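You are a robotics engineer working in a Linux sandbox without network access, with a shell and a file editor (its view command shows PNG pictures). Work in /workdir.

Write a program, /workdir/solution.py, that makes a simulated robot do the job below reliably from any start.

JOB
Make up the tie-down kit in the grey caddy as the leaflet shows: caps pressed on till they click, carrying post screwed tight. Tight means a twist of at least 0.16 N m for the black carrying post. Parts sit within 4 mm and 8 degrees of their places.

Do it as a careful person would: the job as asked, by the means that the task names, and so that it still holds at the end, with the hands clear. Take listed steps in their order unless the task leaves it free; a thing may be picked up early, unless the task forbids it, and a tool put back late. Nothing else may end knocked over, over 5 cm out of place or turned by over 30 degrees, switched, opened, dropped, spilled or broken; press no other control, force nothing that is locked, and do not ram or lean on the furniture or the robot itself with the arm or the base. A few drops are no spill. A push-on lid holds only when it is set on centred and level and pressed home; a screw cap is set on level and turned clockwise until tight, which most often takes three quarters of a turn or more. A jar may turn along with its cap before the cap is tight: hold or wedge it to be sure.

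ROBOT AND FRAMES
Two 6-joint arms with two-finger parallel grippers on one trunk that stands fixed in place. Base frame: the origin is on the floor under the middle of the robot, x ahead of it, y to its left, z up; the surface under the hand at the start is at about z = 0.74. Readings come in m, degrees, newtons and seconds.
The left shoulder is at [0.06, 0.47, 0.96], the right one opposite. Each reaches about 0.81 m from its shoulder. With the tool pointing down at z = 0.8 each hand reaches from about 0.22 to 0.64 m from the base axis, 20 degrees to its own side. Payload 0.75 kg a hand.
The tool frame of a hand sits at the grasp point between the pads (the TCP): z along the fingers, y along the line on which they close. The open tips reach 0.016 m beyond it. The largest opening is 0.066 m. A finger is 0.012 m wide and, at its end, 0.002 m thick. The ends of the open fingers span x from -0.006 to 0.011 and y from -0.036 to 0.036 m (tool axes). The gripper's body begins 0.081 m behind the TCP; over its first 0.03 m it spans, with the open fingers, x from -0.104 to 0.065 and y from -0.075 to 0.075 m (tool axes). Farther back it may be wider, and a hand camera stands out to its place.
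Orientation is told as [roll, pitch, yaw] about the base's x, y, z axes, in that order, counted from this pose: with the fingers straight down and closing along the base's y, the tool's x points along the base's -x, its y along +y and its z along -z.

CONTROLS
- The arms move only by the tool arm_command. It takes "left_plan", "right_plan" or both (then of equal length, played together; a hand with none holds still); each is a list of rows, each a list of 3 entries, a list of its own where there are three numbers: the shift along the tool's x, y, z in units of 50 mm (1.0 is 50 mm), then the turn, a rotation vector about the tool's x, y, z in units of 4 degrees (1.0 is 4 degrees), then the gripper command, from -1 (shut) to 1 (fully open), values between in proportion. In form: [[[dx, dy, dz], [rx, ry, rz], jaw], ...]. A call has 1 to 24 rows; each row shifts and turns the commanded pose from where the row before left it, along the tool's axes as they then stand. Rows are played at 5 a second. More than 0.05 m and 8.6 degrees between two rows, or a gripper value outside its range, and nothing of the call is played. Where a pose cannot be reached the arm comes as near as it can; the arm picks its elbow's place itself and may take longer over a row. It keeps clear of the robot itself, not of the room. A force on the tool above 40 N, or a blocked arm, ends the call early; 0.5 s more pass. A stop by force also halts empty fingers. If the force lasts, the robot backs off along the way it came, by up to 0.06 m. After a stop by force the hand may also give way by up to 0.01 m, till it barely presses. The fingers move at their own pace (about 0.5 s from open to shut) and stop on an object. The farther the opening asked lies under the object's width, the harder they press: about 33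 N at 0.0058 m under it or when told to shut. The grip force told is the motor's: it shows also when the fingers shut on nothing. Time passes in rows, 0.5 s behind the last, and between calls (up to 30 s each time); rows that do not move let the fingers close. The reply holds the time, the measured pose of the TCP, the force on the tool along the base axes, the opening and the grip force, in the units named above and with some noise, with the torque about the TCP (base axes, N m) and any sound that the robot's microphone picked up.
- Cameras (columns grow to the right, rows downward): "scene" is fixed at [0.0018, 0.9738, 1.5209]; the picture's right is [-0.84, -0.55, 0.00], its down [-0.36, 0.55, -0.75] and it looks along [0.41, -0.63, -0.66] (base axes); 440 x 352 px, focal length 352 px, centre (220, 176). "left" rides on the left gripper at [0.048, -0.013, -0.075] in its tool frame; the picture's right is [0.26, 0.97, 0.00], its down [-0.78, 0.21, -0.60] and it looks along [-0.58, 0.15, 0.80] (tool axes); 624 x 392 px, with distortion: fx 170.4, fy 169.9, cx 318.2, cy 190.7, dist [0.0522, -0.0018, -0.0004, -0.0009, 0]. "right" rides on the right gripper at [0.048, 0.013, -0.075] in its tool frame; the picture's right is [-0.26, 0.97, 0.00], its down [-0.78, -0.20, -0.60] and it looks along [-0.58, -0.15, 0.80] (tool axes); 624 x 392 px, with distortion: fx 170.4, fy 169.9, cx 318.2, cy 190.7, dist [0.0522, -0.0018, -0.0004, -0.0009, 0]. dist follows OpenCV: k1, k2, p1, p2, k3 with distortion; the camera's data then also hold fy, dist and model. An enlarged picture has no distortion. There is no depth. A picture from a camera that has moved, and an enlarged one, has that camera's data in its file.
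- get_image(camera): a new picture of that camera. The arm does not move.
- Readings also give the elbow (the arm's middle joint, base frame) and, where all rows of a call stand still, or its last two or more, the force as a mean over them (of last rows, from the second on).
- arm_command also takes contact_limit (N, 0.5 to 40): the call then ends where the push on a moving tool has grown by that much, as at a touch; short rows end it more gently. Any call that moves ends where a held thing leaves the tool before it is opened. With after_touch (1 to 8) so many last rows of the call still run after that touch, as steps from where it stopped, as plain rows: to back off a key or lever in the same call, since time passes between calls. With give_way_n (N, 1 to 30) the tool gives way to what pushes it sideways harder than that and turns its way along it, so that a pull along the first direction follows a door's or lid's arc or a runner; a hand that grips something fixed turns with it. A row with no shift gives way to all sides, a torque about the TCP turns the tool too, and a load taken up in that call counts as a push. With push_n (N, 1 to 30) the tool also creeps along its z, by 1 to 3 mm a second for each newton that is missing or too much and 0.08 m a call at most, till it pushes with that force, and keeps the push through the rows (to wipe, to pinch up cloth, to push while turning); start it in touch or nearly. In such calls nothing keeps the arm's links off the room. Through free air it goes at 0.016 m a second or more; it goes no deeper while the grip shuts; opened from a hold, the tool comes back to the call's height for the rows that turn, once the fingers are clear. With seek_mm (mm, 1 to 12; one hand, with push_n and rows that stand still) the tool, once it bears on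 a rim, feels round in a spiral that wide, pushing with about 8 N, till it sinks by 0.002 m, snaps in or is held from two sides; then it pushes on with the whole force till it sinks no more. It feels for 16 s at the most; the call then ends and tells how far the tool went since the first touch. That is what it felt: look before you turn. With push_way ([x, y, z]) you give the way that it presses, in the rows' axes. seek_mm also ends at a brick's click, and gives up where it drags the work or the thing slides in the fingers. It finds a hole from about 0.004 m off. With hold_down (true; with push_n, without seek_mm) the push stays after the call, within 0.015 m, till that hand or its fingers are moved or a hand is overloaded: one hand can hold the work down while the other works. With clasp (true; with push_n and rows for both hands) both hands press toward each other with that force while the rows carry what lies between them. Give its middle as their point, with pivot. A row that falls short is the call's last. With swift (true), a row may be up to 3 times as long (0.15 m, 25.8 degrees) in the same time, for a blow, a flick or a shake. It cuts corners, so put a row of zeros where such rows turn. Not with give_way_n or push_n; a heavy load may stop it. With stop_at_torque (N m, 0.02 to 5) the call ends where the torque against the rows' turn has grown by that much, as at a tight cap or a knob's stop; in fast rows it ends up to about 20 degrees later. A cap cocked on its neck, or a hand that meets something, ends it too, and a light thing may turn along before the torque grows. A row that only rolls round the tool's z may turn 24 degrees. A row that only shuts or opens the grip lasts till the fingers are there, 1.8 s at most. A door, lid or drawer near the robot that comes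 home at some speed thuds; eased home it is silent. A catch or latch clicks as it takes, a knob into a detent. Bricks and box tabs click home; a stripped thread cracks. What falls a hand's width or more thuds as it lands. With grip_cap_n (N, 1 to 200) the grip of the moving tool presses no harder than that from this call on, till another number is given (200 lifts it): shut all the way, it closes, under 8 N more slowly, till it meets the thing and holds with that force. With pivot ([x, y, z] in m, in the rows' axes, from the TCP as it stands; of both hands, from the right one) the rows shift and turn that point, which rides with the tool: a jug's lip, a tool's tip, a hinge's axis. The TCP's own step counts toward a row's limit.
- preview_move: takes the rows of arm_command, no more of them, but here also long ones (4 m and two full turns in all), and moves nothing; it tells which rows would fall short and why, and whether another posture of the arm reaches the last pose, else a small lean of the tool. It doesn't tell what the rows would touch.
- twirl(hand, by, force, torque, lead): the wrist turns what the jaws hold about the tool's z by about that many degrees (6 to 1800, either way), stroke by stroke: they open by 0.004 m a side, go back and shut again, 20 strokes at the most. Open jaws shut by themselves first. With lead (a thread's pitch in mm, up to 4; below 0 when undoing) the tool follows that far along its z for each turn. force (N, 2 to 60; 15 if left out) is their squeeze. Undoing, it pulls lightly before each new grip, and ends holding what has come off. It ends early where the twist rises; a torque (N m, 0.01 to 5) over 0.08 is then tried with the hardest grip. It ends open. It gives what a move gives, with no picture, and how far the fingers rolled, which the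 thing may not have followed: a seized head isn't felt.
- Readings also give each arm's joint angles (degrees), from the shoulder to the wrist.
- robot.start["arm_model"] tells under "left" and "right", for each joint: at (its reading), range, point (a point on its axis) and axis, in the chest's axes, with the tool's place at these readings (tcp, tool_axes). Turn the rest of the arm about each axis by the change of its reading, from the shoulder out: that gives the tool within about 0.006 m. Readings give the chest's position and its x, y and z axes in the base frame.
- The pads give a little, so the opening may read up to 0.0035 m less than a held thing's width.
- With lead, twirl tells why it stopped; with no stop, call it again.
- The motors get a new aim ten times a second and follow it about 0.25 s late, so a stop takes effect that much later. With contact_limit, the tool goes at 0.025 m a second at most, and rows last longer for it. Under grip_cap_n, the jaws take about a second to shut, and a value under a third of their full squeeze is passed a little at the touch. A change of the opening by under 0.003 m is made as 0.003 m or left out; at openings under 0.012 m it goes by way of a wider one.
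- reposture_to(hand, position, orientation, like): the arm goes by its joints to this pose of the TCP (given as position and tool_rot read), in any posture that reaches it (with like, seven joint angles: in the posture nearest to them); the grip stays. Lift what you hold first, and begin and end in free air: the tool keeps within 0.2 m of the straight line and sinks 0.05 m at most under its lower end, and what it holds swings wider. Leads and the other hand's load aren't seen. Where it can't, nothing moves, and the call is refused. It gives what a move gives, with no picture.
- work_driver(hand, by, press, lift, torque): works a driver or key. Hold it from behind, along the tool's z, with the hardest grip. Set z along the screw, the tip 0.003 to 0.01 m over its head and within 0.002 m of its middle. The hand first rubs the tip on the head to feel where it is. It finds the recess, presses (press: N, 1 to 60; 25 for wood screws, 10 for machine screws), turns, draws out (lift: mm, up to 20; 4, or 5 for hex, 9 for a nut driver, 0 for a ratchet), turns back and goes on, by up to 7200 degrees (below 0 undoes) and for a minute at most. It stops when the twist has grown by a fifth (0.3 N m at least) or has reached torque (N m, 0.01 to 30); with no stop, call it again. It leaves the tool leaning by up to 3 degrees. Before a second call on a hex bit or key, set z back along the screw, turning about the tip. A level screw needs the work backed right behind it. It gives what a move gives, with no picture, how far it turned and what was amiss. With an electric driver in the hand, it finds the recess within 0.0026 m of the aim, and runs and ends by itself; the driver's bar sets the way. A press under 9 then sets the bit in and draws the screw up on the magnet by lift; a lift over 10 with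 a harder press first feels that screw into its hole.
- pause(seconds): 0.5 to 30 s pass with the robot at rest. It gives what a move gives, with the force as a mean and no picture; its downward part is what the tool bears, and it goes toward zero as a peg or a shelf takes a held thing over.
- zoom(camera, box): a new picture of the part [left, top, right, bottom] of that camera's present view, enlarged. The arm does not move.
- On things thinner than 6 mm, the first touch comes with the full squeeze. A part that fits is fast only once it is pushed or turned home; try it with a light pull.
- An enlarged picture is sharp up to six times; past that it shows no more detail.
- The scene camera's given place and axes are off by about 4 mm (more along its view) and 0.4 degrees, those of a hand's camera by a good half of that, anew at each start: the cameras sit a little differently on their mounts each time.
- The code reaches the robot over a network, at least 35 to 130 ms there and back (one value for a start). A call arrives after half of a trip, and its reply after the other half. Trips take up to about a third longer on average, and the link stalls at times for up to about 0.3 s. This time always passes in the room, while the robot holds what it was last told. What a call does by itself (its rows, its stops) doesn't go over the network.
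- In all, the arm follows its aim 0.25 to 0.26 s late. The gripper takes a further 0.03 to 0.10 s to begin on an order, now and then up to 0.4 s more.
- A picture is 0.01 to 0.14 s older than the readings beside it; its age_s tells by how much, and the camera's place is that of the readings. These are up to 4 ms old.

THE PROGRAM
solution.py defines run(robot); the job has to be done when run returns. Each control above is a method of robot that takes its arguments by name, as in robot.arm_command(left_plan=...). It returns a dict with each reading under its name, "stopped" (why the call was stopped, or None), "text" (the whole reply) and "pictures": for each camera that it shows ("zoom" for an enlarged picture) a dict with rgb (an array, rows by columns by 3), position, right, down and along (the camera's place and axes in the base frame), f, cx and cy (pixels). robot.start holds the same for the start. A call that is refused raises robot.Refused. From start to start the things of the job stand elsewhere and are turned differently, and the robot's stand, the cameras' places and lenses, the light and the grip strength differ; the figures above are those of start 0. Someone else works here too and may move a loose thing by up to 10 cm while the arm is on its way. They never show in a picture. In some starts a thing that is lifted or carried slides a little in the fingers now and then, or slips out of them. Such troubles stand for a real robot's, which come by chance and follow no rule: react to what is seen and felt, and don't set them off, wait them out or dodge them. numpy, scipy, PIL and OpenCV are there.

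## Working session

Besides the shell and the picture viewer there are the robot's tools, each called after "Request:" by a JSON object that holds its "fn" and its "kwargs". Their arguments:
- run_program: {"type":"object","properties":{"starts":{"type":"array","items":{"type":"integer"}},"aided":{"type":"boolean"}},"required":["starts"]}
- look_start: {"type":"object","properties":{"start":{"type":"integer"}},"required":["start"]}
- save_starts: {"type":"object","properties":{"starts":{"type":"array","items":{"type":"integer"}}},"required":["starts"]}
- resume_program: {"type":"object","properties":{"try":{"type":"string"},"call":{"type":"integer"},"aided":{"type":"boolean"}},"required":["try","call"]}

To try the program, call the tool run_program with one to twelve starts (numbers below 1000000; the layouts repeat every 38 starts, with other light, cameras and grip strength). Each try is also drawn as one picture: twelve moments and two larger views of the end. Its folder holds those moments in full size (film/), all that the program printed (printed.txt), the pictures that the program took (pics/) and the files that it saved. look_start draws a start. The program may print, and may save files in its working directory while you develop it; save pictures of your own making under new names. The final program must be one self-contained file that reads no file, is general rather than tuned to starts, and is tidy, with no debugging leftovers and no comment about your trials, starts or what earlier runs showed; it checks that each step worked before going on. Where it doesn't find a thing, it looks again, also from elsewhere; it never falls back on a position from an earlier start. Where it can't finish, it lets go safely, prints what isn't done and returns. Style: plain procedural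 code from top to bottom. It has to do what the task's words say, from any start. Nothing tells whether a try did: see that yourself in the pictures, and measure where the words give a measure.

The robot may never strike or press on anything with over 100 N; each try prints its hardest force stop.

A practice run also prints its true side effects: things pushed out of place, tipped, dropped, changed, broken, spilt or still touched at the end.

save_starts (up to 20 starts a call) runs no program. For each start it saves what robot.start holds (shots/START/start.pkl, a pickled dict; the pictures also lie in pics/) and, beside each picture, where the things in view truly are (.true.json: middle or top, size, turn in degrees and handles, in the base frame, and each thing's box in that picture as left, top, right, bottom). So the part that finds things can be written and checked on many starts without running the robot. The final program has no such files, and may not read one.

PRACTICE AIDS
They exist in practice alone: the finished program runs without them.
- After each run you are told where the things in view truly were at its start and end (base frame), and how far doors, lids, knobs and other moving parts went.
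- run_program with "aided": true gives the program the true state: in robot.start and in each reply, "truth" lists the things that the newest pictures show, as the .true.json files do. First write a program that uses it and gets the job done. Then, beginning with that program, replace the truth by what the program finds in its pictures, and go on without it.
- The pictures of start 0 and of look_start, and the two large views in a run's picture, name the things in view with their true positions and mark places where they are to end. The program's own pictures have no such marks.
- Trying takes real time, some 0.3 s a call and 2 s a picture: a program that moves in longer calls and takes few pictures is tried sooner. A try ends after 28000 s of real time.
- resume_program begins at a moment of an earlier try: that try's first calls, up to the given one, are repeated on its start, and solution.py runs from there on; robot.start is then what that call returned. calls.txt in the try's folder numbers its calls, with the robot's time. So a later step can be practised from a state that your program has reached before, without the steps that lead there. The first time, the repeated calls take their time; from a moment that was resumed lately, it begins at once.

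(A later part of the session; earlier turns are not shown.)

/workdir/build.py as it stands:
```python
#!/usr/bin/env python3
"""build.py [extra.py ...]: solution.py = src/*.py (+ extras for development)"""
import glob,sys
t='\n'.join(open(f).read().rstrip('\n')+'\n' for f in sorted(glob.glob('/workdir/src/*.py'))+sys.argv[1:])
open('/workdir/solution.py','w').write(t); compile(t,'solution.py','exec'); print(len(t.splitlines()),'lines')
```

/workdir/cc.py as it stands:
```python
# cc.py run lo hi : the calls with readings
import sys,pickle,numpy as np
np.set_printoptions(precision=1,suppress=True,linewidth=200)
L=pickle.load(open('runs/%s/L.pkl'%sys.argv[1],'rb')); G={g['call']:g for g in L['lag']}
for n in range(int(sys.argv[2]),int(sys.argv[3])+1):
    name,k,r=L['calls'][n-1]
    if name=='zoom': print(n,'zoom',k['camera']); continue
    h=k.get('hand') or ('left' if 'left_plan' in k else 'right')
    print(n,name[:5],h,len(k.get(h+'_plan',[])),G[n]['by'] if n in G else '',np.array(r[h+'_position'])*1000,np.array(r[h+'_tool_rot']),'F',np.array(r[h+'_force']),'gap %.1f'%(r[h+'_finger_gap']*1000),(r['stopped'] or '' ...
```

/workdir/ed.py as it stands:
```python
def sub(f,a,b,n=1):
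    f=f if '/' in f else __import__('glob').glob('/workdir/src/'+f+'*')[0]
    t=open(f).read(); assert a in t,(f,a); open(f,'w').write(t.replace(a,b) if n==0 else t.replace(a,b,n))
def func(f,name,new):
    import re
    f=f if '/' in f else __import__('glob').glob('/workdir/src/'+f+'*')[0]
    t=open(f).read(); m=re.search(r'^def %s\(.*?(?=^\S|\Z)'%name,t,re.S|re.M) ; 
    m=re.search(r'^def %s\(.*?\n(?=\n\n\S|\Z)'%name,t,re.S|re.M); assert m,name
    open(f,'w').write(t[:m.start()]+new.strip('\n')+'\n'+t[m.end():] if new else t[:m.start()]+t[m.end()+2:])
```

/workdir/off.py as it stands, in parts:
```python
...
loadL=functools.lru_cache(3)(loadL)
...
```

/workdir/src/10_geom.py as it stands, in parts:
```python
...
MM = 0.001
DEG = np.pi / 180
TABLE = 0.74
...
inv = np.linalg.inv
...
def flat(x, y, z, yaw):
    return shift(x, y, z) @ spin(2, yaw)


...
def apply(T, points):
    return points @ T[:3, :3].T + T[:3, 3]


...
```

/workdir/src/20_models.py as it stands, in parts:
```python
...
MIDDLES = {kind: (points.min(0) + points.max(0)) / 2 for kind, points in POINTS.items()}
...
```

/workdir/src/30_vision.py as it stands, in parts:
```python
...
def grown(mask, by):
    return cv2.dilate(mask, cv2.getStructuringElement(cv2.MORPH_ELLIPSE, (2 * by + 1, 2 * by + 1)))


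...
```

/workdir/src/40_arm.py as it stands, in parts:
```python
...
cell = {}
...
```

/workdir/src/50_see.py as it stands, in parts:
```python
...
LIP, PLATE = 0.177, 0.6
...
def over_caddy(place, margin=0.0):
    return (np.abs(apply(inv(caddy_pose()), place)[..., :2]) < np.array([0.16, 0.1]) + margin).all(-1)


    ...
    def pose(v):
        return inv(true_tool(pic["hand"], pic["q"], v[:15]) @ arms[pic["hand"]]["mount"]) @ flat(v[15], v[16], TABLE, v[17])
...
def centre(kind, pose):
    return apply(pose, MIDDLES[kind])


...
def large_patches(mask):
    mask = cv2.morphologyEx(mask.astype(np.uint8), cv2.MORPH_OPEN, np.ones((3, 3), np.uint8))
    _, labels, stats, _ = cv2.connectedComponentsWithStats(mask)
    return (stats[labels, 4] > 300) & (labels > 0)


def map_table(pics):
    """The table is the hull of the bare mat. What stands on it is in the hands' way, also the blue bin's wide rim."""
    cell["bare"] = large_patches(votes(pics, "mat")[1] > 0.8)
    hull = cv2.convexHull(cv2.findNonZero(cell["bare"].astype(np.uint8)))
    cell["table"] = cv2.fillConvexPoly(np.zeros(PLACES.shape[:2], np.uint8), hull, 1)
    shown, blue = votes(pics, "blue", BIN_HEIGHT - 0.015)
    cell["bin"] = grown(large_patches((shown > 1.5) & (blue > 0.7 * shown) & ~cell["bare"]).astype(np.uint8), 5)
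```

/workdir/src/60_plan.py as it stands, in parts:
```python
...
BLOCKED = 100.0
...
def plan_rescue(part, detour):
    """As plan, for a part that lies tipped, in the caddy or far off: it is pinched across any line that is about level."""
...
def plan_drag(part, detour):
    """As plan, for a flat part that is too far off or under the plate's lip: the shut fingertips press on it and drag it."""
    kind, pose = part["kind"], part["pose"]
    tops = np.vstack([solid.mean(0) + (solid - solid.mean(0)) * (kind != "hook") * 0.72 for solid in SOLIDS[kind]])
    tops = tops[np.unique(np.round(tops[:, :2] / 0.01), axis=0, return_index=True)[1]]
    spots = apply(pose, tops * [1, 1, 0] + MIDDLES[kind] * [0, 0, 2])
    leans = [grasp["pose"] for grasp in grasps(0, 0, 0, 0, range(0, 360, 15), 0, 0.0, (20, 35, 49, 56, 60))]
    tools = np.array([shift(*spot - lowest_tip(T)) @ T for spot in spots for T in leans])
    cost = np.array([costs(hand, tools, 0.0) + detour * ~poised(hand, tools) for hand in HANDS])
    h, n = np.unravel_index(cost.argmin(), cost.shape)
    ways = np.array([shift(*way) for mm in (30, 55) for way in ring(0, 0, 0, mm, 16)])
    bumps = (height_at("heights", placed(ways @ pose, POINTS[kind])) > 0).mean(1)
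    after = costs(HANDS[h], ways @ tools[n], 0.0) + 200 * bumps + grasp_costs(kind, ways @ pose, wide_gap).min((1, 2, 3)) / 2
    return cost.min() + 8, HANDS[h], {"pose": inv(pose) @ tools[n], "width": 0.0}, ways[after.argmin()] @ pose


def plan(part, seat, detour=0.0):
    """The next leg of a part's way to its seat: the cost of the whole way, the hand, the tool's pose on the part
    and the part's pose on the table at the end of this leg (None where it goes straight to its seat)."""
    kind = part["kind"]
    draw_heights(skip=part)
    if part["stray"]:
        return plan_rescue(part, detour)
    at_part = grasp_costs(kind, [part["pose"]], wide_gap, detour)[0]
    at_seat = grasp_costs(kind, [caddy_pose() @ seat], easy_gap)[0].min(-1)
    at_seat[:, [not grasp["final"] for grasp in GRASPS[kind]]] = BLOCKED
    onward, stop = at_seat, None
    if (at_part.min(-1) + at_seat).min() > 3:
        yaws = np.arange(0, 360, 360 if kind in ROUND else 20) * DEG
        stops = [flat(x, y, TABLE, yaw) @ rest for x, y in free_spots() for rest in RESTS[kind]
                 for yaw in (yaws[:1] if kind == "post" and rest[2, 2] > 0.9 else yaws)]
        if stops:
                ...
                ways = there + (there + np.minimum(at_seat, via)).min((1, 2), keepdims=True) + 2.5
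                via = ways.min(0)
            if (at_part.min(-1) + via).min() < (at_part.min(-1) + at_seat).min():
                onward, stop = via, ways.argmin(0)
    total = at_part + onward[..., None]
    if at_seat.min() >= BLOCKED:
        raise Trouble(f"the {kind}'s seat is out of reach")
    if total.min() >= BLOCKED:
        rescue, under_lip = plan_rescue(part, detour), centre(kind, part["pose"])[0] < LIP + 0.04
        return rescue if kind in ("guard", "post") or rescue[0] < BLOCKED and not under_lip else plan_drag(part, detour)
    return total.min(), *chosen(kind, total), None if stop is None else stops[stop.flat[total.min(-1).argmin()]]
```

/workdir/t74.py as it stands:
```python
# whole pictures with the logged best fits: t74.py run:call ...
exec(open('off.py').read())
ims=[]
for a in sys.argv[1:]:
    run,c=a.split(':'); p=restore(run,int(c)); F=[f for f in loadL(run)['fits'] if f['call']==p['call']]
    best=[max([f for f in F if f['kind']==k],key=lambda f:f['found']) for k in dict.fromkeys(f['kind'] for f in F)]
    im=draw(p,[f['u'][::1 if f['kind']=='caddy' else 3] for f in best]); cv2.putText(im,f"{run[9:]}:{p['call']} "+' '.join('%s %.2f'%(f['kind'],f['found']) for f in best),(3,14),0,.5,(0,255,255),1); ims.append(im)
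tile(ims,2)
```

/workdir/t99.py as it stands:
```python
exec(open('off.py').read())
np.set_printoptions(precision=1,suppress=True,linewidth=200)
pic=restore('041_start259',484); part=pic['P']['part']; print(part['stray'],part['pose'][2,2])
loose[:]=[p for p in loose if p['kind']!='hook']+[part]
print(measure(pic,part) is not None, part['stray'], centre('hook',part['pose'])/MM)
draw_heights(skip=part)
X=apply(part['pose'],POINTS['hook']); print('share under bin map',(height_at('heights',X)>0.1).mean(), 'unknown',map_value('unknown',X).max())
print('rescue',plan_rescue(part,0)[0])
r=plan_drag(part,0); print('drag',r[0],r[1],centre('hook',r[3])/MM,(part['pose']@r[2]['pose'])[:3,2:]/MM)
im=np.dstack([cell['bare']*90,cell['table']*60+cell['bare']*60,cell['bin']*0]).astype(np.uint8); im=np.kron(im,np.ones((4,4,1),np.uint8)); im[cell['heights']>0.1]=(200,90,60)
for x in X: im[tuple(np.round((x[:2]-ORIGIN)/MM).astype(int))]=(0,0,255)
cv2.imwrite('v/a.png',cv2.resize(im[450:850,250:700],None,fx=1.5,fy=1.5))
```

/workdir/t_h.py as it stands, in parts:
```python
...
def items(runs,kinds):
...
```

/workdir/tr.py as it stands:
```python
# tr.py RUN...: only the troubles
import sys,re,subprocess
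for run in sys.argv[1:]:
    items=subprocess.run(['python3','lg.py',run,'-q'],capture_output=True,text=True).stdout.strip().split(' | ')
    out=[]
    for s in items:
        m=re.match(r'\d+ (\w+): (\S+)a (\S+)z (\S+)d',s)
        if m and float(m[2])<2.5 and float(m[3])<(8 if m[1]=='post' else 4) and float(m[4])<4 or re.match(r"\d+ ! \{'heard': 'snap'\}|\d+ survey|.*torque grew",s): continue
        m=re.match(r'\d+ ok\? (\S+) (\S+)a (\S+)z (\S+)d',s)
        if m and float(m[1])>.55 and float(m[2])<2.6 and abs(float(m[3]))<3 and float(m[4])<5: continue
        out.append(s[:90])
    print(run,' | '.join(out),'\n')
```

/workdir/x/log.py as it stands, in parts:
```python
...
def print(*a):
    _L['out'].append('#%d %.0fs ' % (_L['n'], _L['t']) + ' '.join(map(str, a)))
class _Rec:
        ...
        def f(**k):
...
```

View /workdir/v/a.png

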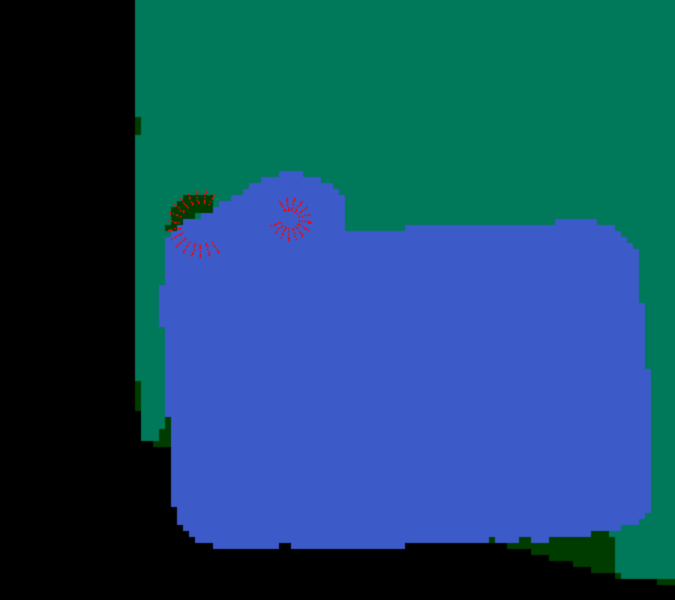

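```bash
cd /workdir && cat > e.py <<'E'
from ed import *
sub('50','''    cell["bin"] = grown(large_patches((shown > 1.5) & (blue > 0.7 * shown) & ~cell["bare"]).astype(np.uint8), 5)''',
'''    never_bare = ~(cell["bare"] | cell.get("was bare", False))
    cell["bin"] = grown(large_patches((shown > 1.5) & (blue > 0.7 * shown) & never_bare).astype(np.uint8), 5)''')
sub('60','''    spots = apply(pose, tops * [1, 1, 0] + MIDDLES[kind] * [0, 0, 2])
''','''    spots = apply(pose, tops * [1, 1, 0] + MIDDLES[kind] * [0, 0, 2 * (pose[2, 2] > 0)])
''')
sub('60','''    """As plan, for a flat part that is too far off or under the plate's lip: the shut fingertips press on it and drag it."""''',
'''    """As plan, for a flat part that is too far off or hemmed in: the shut fingertips press on it and drag it."""''')
sub('60','''def plan(part, seat, detour=0.0):''','''def plan_makeshift(part, detour):
    """As plan, where no usual grasp serves: a rescue, or else a drag if the part lies flat on the table."""
    kind, place = part["kind"], centre(part["kind"], part["pose"])
    rescue, under_lip = plan_rescue(part, detour), place[0] < LIP + 0.04 and not part["stray"]
    can_drag = kind not in ("guard", "post") and abs(part["pose"][2, 2]) > 0.9 and not over_caddy(place)
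    return plan_drag(part, detour) if can_drag and (under_lip or rescue[0] >= BLOCKED) else rescue


def plan(part, seat, detour=0.0):''')
sub('60','''    if part["stray"]:
        return plan_rescue(part, detour)
''','''    if part["stray"]:
        return plan_makeshift(part, detour)
''')
sub('60','''        rescue, under_lip = plan_rescue(part, detour), centre(kind, part["pose"])[0] < LIP + 0.04
        return rescue if kind in ("guard", "post") or rescue[0] < BLOCKED and not under_lip else plan_drag(part, detour)
''','''        return plan_makeshift(part, detour)
''')
E
PYTHONPATH=. python3 e.py && python3 build.py x/log.py && sed -i "s/^draw_heights(skip=part)/cell['bin']=cv2.morphologyEx(cell['bin'],cv2.MORPH_OPEN,np.ones((30,30),np.uint8)); cell['bare'][130:152,90:120]=True; draw_heights(skip=part)/" t99.py && (ulimit -v 3000000; timeout 550 python3 t99.py)
```

```text
2325 lines
False 1.0
True True [ 597.5 -390.8  743.1]
share under bin map 0.23850574712643677 unknown 0.011460001
rescue 100.0
drag 9.624141560574385 right [ 576.5 -340.   743.1] [[ 496.7  575.9]
 [-286.8 -413.4]
 [-819.2  762.5]]
```

```bash
cd /workdir && echo '[["041_start259",484,"seated0"]]' > resume.json; cat > x/two.py <<'E'
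STEPS = 1
_dh = draw_heights
def draw_heights(skip=None):
    if not cell.get('fixed'):
        cell['fixed'] = True; cell['bin'] = cv2.morphologyEx(cell['bin'], cv2.MORPH_OPEN, np.ones((30, 30), np.uint8)); cell['bare'][130:152, 90:120] = True; cell['was bare'] = cell['bare'].copy()
    _dh(skip)
E
python3 build.py x/log.py x/res.py x/two.py
```

```text
2365 lines
```

Request:
{"fn": "resume_program", "kwargs": {"try": "041_start259", "call": 484, "aided": true}}

```text
start 259: the program ran to its end; ended at 1110 s after 132 calls; force stops 0; side effects: none; picture: runs/042_start259/film.png
truly, at the start (base frame, m): grey strap caddy middle [0.41, 0.15, 0.775], turned -90.0 degrees; black corner guard middle [0.237, 0.244, 0.762], turned 51.0 degrees; red strap hook middle [0.433, -0.174, 0.744], turned 84.0 degrees; cam buckle middle [0.451, -0.07, 0.747], turned 176.0 degrees; blue strap coil middle [0.422, 0.55, 0.752], turned 72.0 degrees; red strap hook middle [0.465, -0.377, 0.744], turned -104.0 degrees; cam buckle middle [0.239, -0.254, 0.747], turned -136.0 degrees; black corner guard middle [0.449, 0.465, 0.762], turned -1.0 degrees; red strap hook middle [0.538, -0.13, 0.744], turned -143.0 degrees; cam buckle middle [0.35, -0.194, 0.747], turned 79.0 degrees; black corner guard middle [0.326, 0.549, 0.762], turned -160.0 degrees; yellow strap coil middle [0.322, 0.689, 0.752], turned -75.0 degrees; red strap hook middle [0.554, -0.311, 0.744], turned -69.0 degrees; cam buckle middle [0.359, -0.084, 0.747], turned 172.0 degrees; orange spindle cap middle [0.396, 0.379, 0.748], turned -171.0 degrees; orange spindle cap middle [0.47, 0.375, 0.748], turned -104.0 degrees
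truly, at the end (base frame, m): grey strap caddy middle [0.41, 0.15, 0.775], turned -90.0 degrees; black corner guard middle [0.237, 0.244, 0.762], turned 51.0 degrees; blue strap coil middle [0.708, 0.452, 0.752], turned -25.0 degrees; red strap hook middle [0.472, 0.097, 0.752], turned -90.0 degrees; cam buckle middle [0.347, 0.124, 0.755], turned -90.0 degrees; black corner guard middle [0.536, 0.544, 0.762], turned 124.0 degrees; blue strap coil middle [0.422, 0.55, 0.752], turned 72.0 degrees; red strap hook middle [0.472, 0.204, 0.752], turned -90.0 degrees; cam buckle middle [0.349, 0.071, 0.755], turned -90.0 degrees; black corner guard middle [0.449, 0.465, 0.762], turned -1.0 degrees; yellow strap coil middle [0.546, 0.658, 0.752], turned -100.0 degrees; red strap hook middle [0.473, 0.204, 0.76], turned -90.0 degrees; cam buckle middle [0.348, 0.175, 0.755], turned -90.0 degrees; black corner guard middle [0.326, 0.549, 0.762], turned -160.0 degrees; yellow strap coil middle [0.322, 0.689, 0.752], turned -75.0 degrees; red strap hook middle [0.472, 0.096, 0.76], turned -90.0 degrees
seated 8 real s 233 #132 1110s done 8
```

```bash
cd /workdir && cut -c1-150 runs/042_start259/out.txt | tail -n +3; rm x/two.py; python3 build.py x/log.py; python3 tr.py 041_start256 041_start258 041_start255 | cut -c1-1100
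```

```text
#5 857s   plan hook [ 595.7 -389.9  743.9]  cost 10.4 right w8 tilt 35 stop [236.   0.]
#10 874s   plan hook [ 598.9 -390.8  743.4] STRAY cost 9.5 right w0 tilt 35 stop [ 577.8 -340.2]
#15 886s   plan hook [ 597.  -389.3  743.4] STRAY cost 9.3 right w0 tilt 35 stop [ 575.9 -338.7]
#22 897s   plan hook [ 575.9 -338.5  743.4] STRAY cost 33.3 right w13 tilt 49 stop [ 466.2 -304.6]
#26 904s   plan hook [ 585.4 -361.7  743.4] STRAY cost 31.4 right w13 tilt 49 stop [ 466.2 -304.6]
#33 915s    ! arm_command {'heard': 'thud', 'stopped in row 9 (right hand)': 'the held thing left the tool; the commanded pose is now the measured one
#34 916s the right arm was stopped in row 9 (right hand): the held thing left the tool; the commanded pose is now the measured one
#50 937s   stray? hook 0.71 [ 578.2 -338.6  743.9] lean 179 out []
#50 937s   plan hook [ 577.3 -338.3  743.9]  cost 8.9 right w8 tilt 28 stop [236.   0.]
#54 963s   plan hook [ 578.7 -338.9  742.5] STRAY cost 27.2 right w11 tilt 49 stop [ 466.2 -304.7]
#58 971s   plan hook [ 580.6 -341.7  742.5] STRAY cost 27.3 right w11 tilt 42 stop [ 466.1 -304.5]
#72 996s the hook isn't upright yet
#87 1017s   stray? hook 0.72 [ 412.8 -321.8  743.9] lean 1 out [([0.416, -0.321, 0.744], 35.0, 0)]
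#87 1017s   plan hook [ 412.8 -321.8  744. ]  cost 3.1 right w8 tilt 1 stop [236.   0.]
#91 1041s   plan hook [ 413.3 -321.6  744. ]  cost 3.1 right w8 tilt 1 stop [236.   0.]
#106 1066s   plan hook [236.2   0.1 744. ]  cost 0.4 left w8 tilt 10 stop None
#113 1082s   plan hook [236.2  -1.2 744. ]  cost 0.4 left w8 tilt 10 stop None
#126 1100s hook: 0.8 mm aside, 1.9 mm above, 0.8 degrees off its seat
#130 1104s    let go: found 0.85 0.7 mm aside, 0.6 mm above, 0.7 degrees
#132 1110s done 8
2325 lines
041_start256 243 ! {'stopped in row 4 (left hand)': 'the held thing left the tool | 244 left arm was stopped in row 4 (left hand): the held thing left the tool | 259 stray? buckle 0.81 [252 -57 747 ] lean 1 out [([249, -0.06 747], -61, 0)] | 259 stray? buckle 0.57 [306 29 757 ] lean 90 out [] | 323 ! {'stopped in row 11 (left hand)': 'the held thing left the tool | 324 left arm was stopped in row 11 (left hand): the held thing left the tool | 340 stray? buckle 0.83 [272 27 752] lean 15 out [] | 340 stray? buckle 0.56 [314 97 757 ] lean 90 out [] | 379 ! {'stopped in row 5 (left hand)': 'the held thing left the tool | 380 left arm was stopped in row 5 (left hand): the held thing left the tool | 567 blue: 6.6a 63z 1.9d | 580 blue: 6.6a 62z 2.1d | 593 blue: 7.5a 62z 2.0d | 608 blue: 8.0a 62z 2.3d | 623 blue: 7.4a 62z 2.3d | 638 blue: 7.5a 62z 2.2d | 639 blue didn't go onto its seat | 749 ok? 0.86 0.2a 3.2z 0.5d | 882 ok? 0.85 0.6a 3.7z 0.1d | 967 ok? 0.83 0.4a -3.1z 1.1d | 987 guard: 4.1a 11z 8.1d | 1140 The kit is made up. 

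041_start258 176 buckle: 1.5a 0.7z 4.0d | 221 buckle: 2.3a 12z 0.8d | 408 ! {'stopped in row 6 (left hand)': 'the held thing left the tool | 409 left arm was stopped in row 6 (left hand): the held thing left the tool | 424 stray? hook 0.75 [285 41 743] lean 1 out [([287 043 744], -70, 0)] | 483 ! {'stopped in row 9 (left hand)': 'the held thing left the tool | 484 left arm was stopped in row 9 (left hand): the held thing left the tool | 499 stray? hook 0.83 [366 30 751] lean 15 out [([369 033 744], -68, 0)] | 749 guard: 3.8a 13z 15d | 762 guard: 3.2a 13z 12d | 839 guard isn't where it was | 988 The kit is made up. 

041_start255 419 hook: 2.9a 1.3z 1.2d | 896 The kit is made up. 
```

```bash
cd /workdir && awk -F'[# ]' '$2>=545 && $2<=690' runs/041_start256/out.txt | cut -c1-140; python3 cc.py 041_start256 558 581 | cut -c1-105 | grep -v repos; python3 - <<'E'
exec(open('/workdir/off.py').read())
np.set_printoptions(precision=1,suppress=True,linewidth=200)
L=loadL('041_start256')
for c,P in L['pics'].items():
    if 555<c<600 and P['load']:
        T=L['calls'][c-1][2].get('truth') or []; cad=[t for t in T if 'caddy' in t['name']]
        B=[t for t in T if 'blue s' in t['name'] and t['centre'][2]>.79]
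        if cad and B: print(c,apply(inv(flat(*cad[0]['centre'][:2],TABLE,cad[0]['yaw']*DEG)),np.array(B[0]['centre']))/MM,B[0]['tilt'],cad[0]['centre'],[(f['kind'],round(f['found'],2)) for f in L['fits'] if f['call']==c])
E
rm -f v/a.png; (ulimit -v 3000000; timeout 550 python3 t74.py 041_start256:560 041_start256:567)
```

```text
#547 927s   plan blue [523.9 762.3 752.4]  cost 0.1 left w54 tilt 1 stop None
#557 945s    held moved [ 4.7  1.  13.9 -3.3 23.9  0.9] [0.12, 0.35, 0.37, 0.68, 0.37, 0.16]
#567 955s blue: 6.6 mm aside, 63.0 mm above, 1.9 degrees off its seat
#580 966s blue: 6.6 mm aside, 62.7 mm above, 2.1 degrees off its seat
#593 978s blue: 7.5 mm aside, 62.7 mm above, 2.0 degrees off its seat
#608 991s blue: 8.0 mm aside, 62.9 mm above, 2.3 degrees off its seat
#623 1004s blue: 7.4 mm aside, 62.9 mm above, 2.3 degrees off its seat
#638 1018s blue: 7.5 mm aside, 62.7 mm above, 2.2 degrees off its seat
#639 1019s the blue didn't go onto its seat
#677 1076s blue: 0.9 mm aside, 1.8 mm above, 0.7 degrees off its seat
#681 1080s    let go: found 0.67 0.8 mm aside, 0.6 mm above, 0.1 degrees
#681 1080s   plan yellow [409.8 654.8 752.4]  cost 0.0 left w54 tilt 1 stop None
#685 1087s   plan yellow [408.5 652.  752.4]  cost 0.0 left w54 tilt 1 stop None
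558 arm_c left 6 insert [446.5 168.8 860. ] [ -4.8 -24.1 -43.5] F [ 4.9 -3.7 -1.6] gap 51.5  [-0.2 -0.2  
559 arm_c left 1 look_at_load [446.4 168.9 860. ] [ -4.8 -24.1 -43.5] F [ 5.2 -3.7 -1.8] gap 51.5  [ 0. -
560 zoom left
561 arm_c left 3 align [447.3 172.8 849.6] [ -5.1 -24.4 -43.3] F [ 1.3 -0.3  1.9] gap 51.5  [ 0.1 -0.1  0
562 arm_c left 7  [450.5 170.5 847.8] [ -5.2 -25.7 -42.9] F [-0.6  0.2  2.6] gap 51.5 stopped in row 5 (l
564 arm_c left 7  [452.1 169.6 847.8] [ -5.2 -26.3 -42.8] F [-1.6  0.5  2.2] gap 51.5 stopped in row 5 (l
566 arm_c left 1 look_at_load [452.1 169.6 847.7] [ -5.2 -26.3 -42.8] F [-0.4  0.8  6.2] gap 51.5  [ 0.  
567 zoom left
568 arm_c left 3 insert [451.  169.1 859.8] [ -5.4 -26.3 -42.9] F [-1.  -0.1 -3.9] gap 51.5  [ 0.  -0.1 -
569 arm_c left 1 look_at_load [451.3 169.  860.2] [ -5.4 -26.4 -42.9] F [-0.8  0.  -4. ] gap 51.5  [ 0.  
570 zoom left
571 arm_c left 2 insert [448.4 172.4 858.6] [ -5.3 -24.5 -43.1] F [-3.7  2.2 -0.2] gap 51.5  [ 0.   0.1 -
572 arm_c left 1 look_at_load [448.5 172.4 858.5] [ -5.2 -24.5 -43.1] F [-3.3  2.8  0.3] gap 51.5  [-0.  
573 zoom left
574 arm_c left 3 align [447.6 173.  850.3] [ -5.4 -24.5 -43.2] F [ 1.7 -2.   1.1] gap 51.5  [ 0.2  0.  -0
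575 arm_c left 7  [449.9 170.8 847.8] [ -5.3 -25.5 -43.2] F [-1.5 -0.1  2.3] gap 51.5 stopped in row 6 (l
577 arm_c left 7  [451.8 169.6 847.5] [ -5.2 -26.4 -42.7] F [-1.4  0.8  1.2] gap 51.5 stopped in row 6 (l
579 arm_c left 1 look_at_load [451.6 169.5 847.5] [ -5.3 -26.3 -42.7] F [-0.6  0.   6. ] gap 51.5  [-0.  
580 zoom left
581 arm_c left 3 insert [451.7 168.7 859.8] [ -5.5 -26.2 -42.7] F [-1.3 -0.1 -4.2] gap 51.5  [ 0.1  0.1 -
557 [67.9  5.4 80. ] 25 [0.452, 0.244, 0.775] [('blue', 0.12), ('blue', 0.35), ('blue', 0.37), ('blue', 0.68), ('blue', 0.37), ('blue', 0.16), ('caddy', 0.56)]
560 [81.1 -1.2 94. ] 1 [0.452, 0.244, 0.775] [('blue', 0.67), ('blue', 0.41), ('blue', 0.31), ('blue', 0.41), ('blue', 0.41), ('blue', 0.68), ('caddy', 0.76)]
567 [81.9  4.9 82. ] 2 [0.452, 0.244, 0.775] [('blue', 0.67), ('blue', 0.38), ('blue', 0.33), ('blue', 0.42), ('blue', 0.42), ('blue', 0.67), ('caddy', 0.76)]
570 [81.9  3.9 95. ] 2 [0.452, 0.244, 0.775] [('blue', 0.67), ('blue', 0.37), ('blue', 0.32), ('blue', 0.37), ('blue', 0.41), ('blue', 0.67), ('caddy', 0.8)]
573 [78.   0.7 93. ] 1 [0.452, 0.244, 0.775] [('blue', 0.67), ('blue', 0.37), ('blue', 0.32), ('blue', 0.4), ('blue', 0.4), ('blue', 0.67), ('caddy', 0.76)]
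580 [81.9  3.9 82. ] 2 [0.452, 0.244, 0.775] [('blue', 0.68), ('blue', 0.34), ('blue', 0.31), ('blue', 0.35), ('blue', 0.42), ('blue', 0.67), ('caddy', 0.78)]
583 [81.9  4.9 95. ] 2 [0.452, 0.244, 0.775] [('blue', 0.67), ('blue', 0.37), ('blue', 0.33), ('blue', 0.42), ('blue', 0.37), ('blue', 0.68), ('caddy', 0.8)]
586 [78.1 -0.3 91. ] 1 [0.452, 0.244, 0.775] [('blue', 0.67), ('blue', 0.32), ('blue', 0.33), ('blue', 0.42), ('blue', 0.38), ('blue', 0.68), ('caddy', 0.76)]
593 [81.9  4.9 82. ] 2 [0.452, 0.244, 0.775] [('blue', 0.67), ('blue', 0.37), ('blue', 0.33), ('blue', 0.41), ('blue', 0.42), ('blue', 0.67), ('caddy', 0.77)]
596 [82.9  4.9 93. ] 2 [0.452, 0.244, 0.775] [('blue', 0.66), ('blue', 0.35), ('blue', 0.34), ('blue', 0.41), ('blue', 0.43), ('blue', 0.67), ('caddy', 0.78)]
599 [78.1 -0.3 93. ] 0 [0.452, 0.244, 0.775] [('blue', 0.66), ('blue', 0.38), ('blue', 0.31), ('blue', 0.41), ('blue', 0.42), ('blue', 0.67), ('caddy', 0.77)]
```

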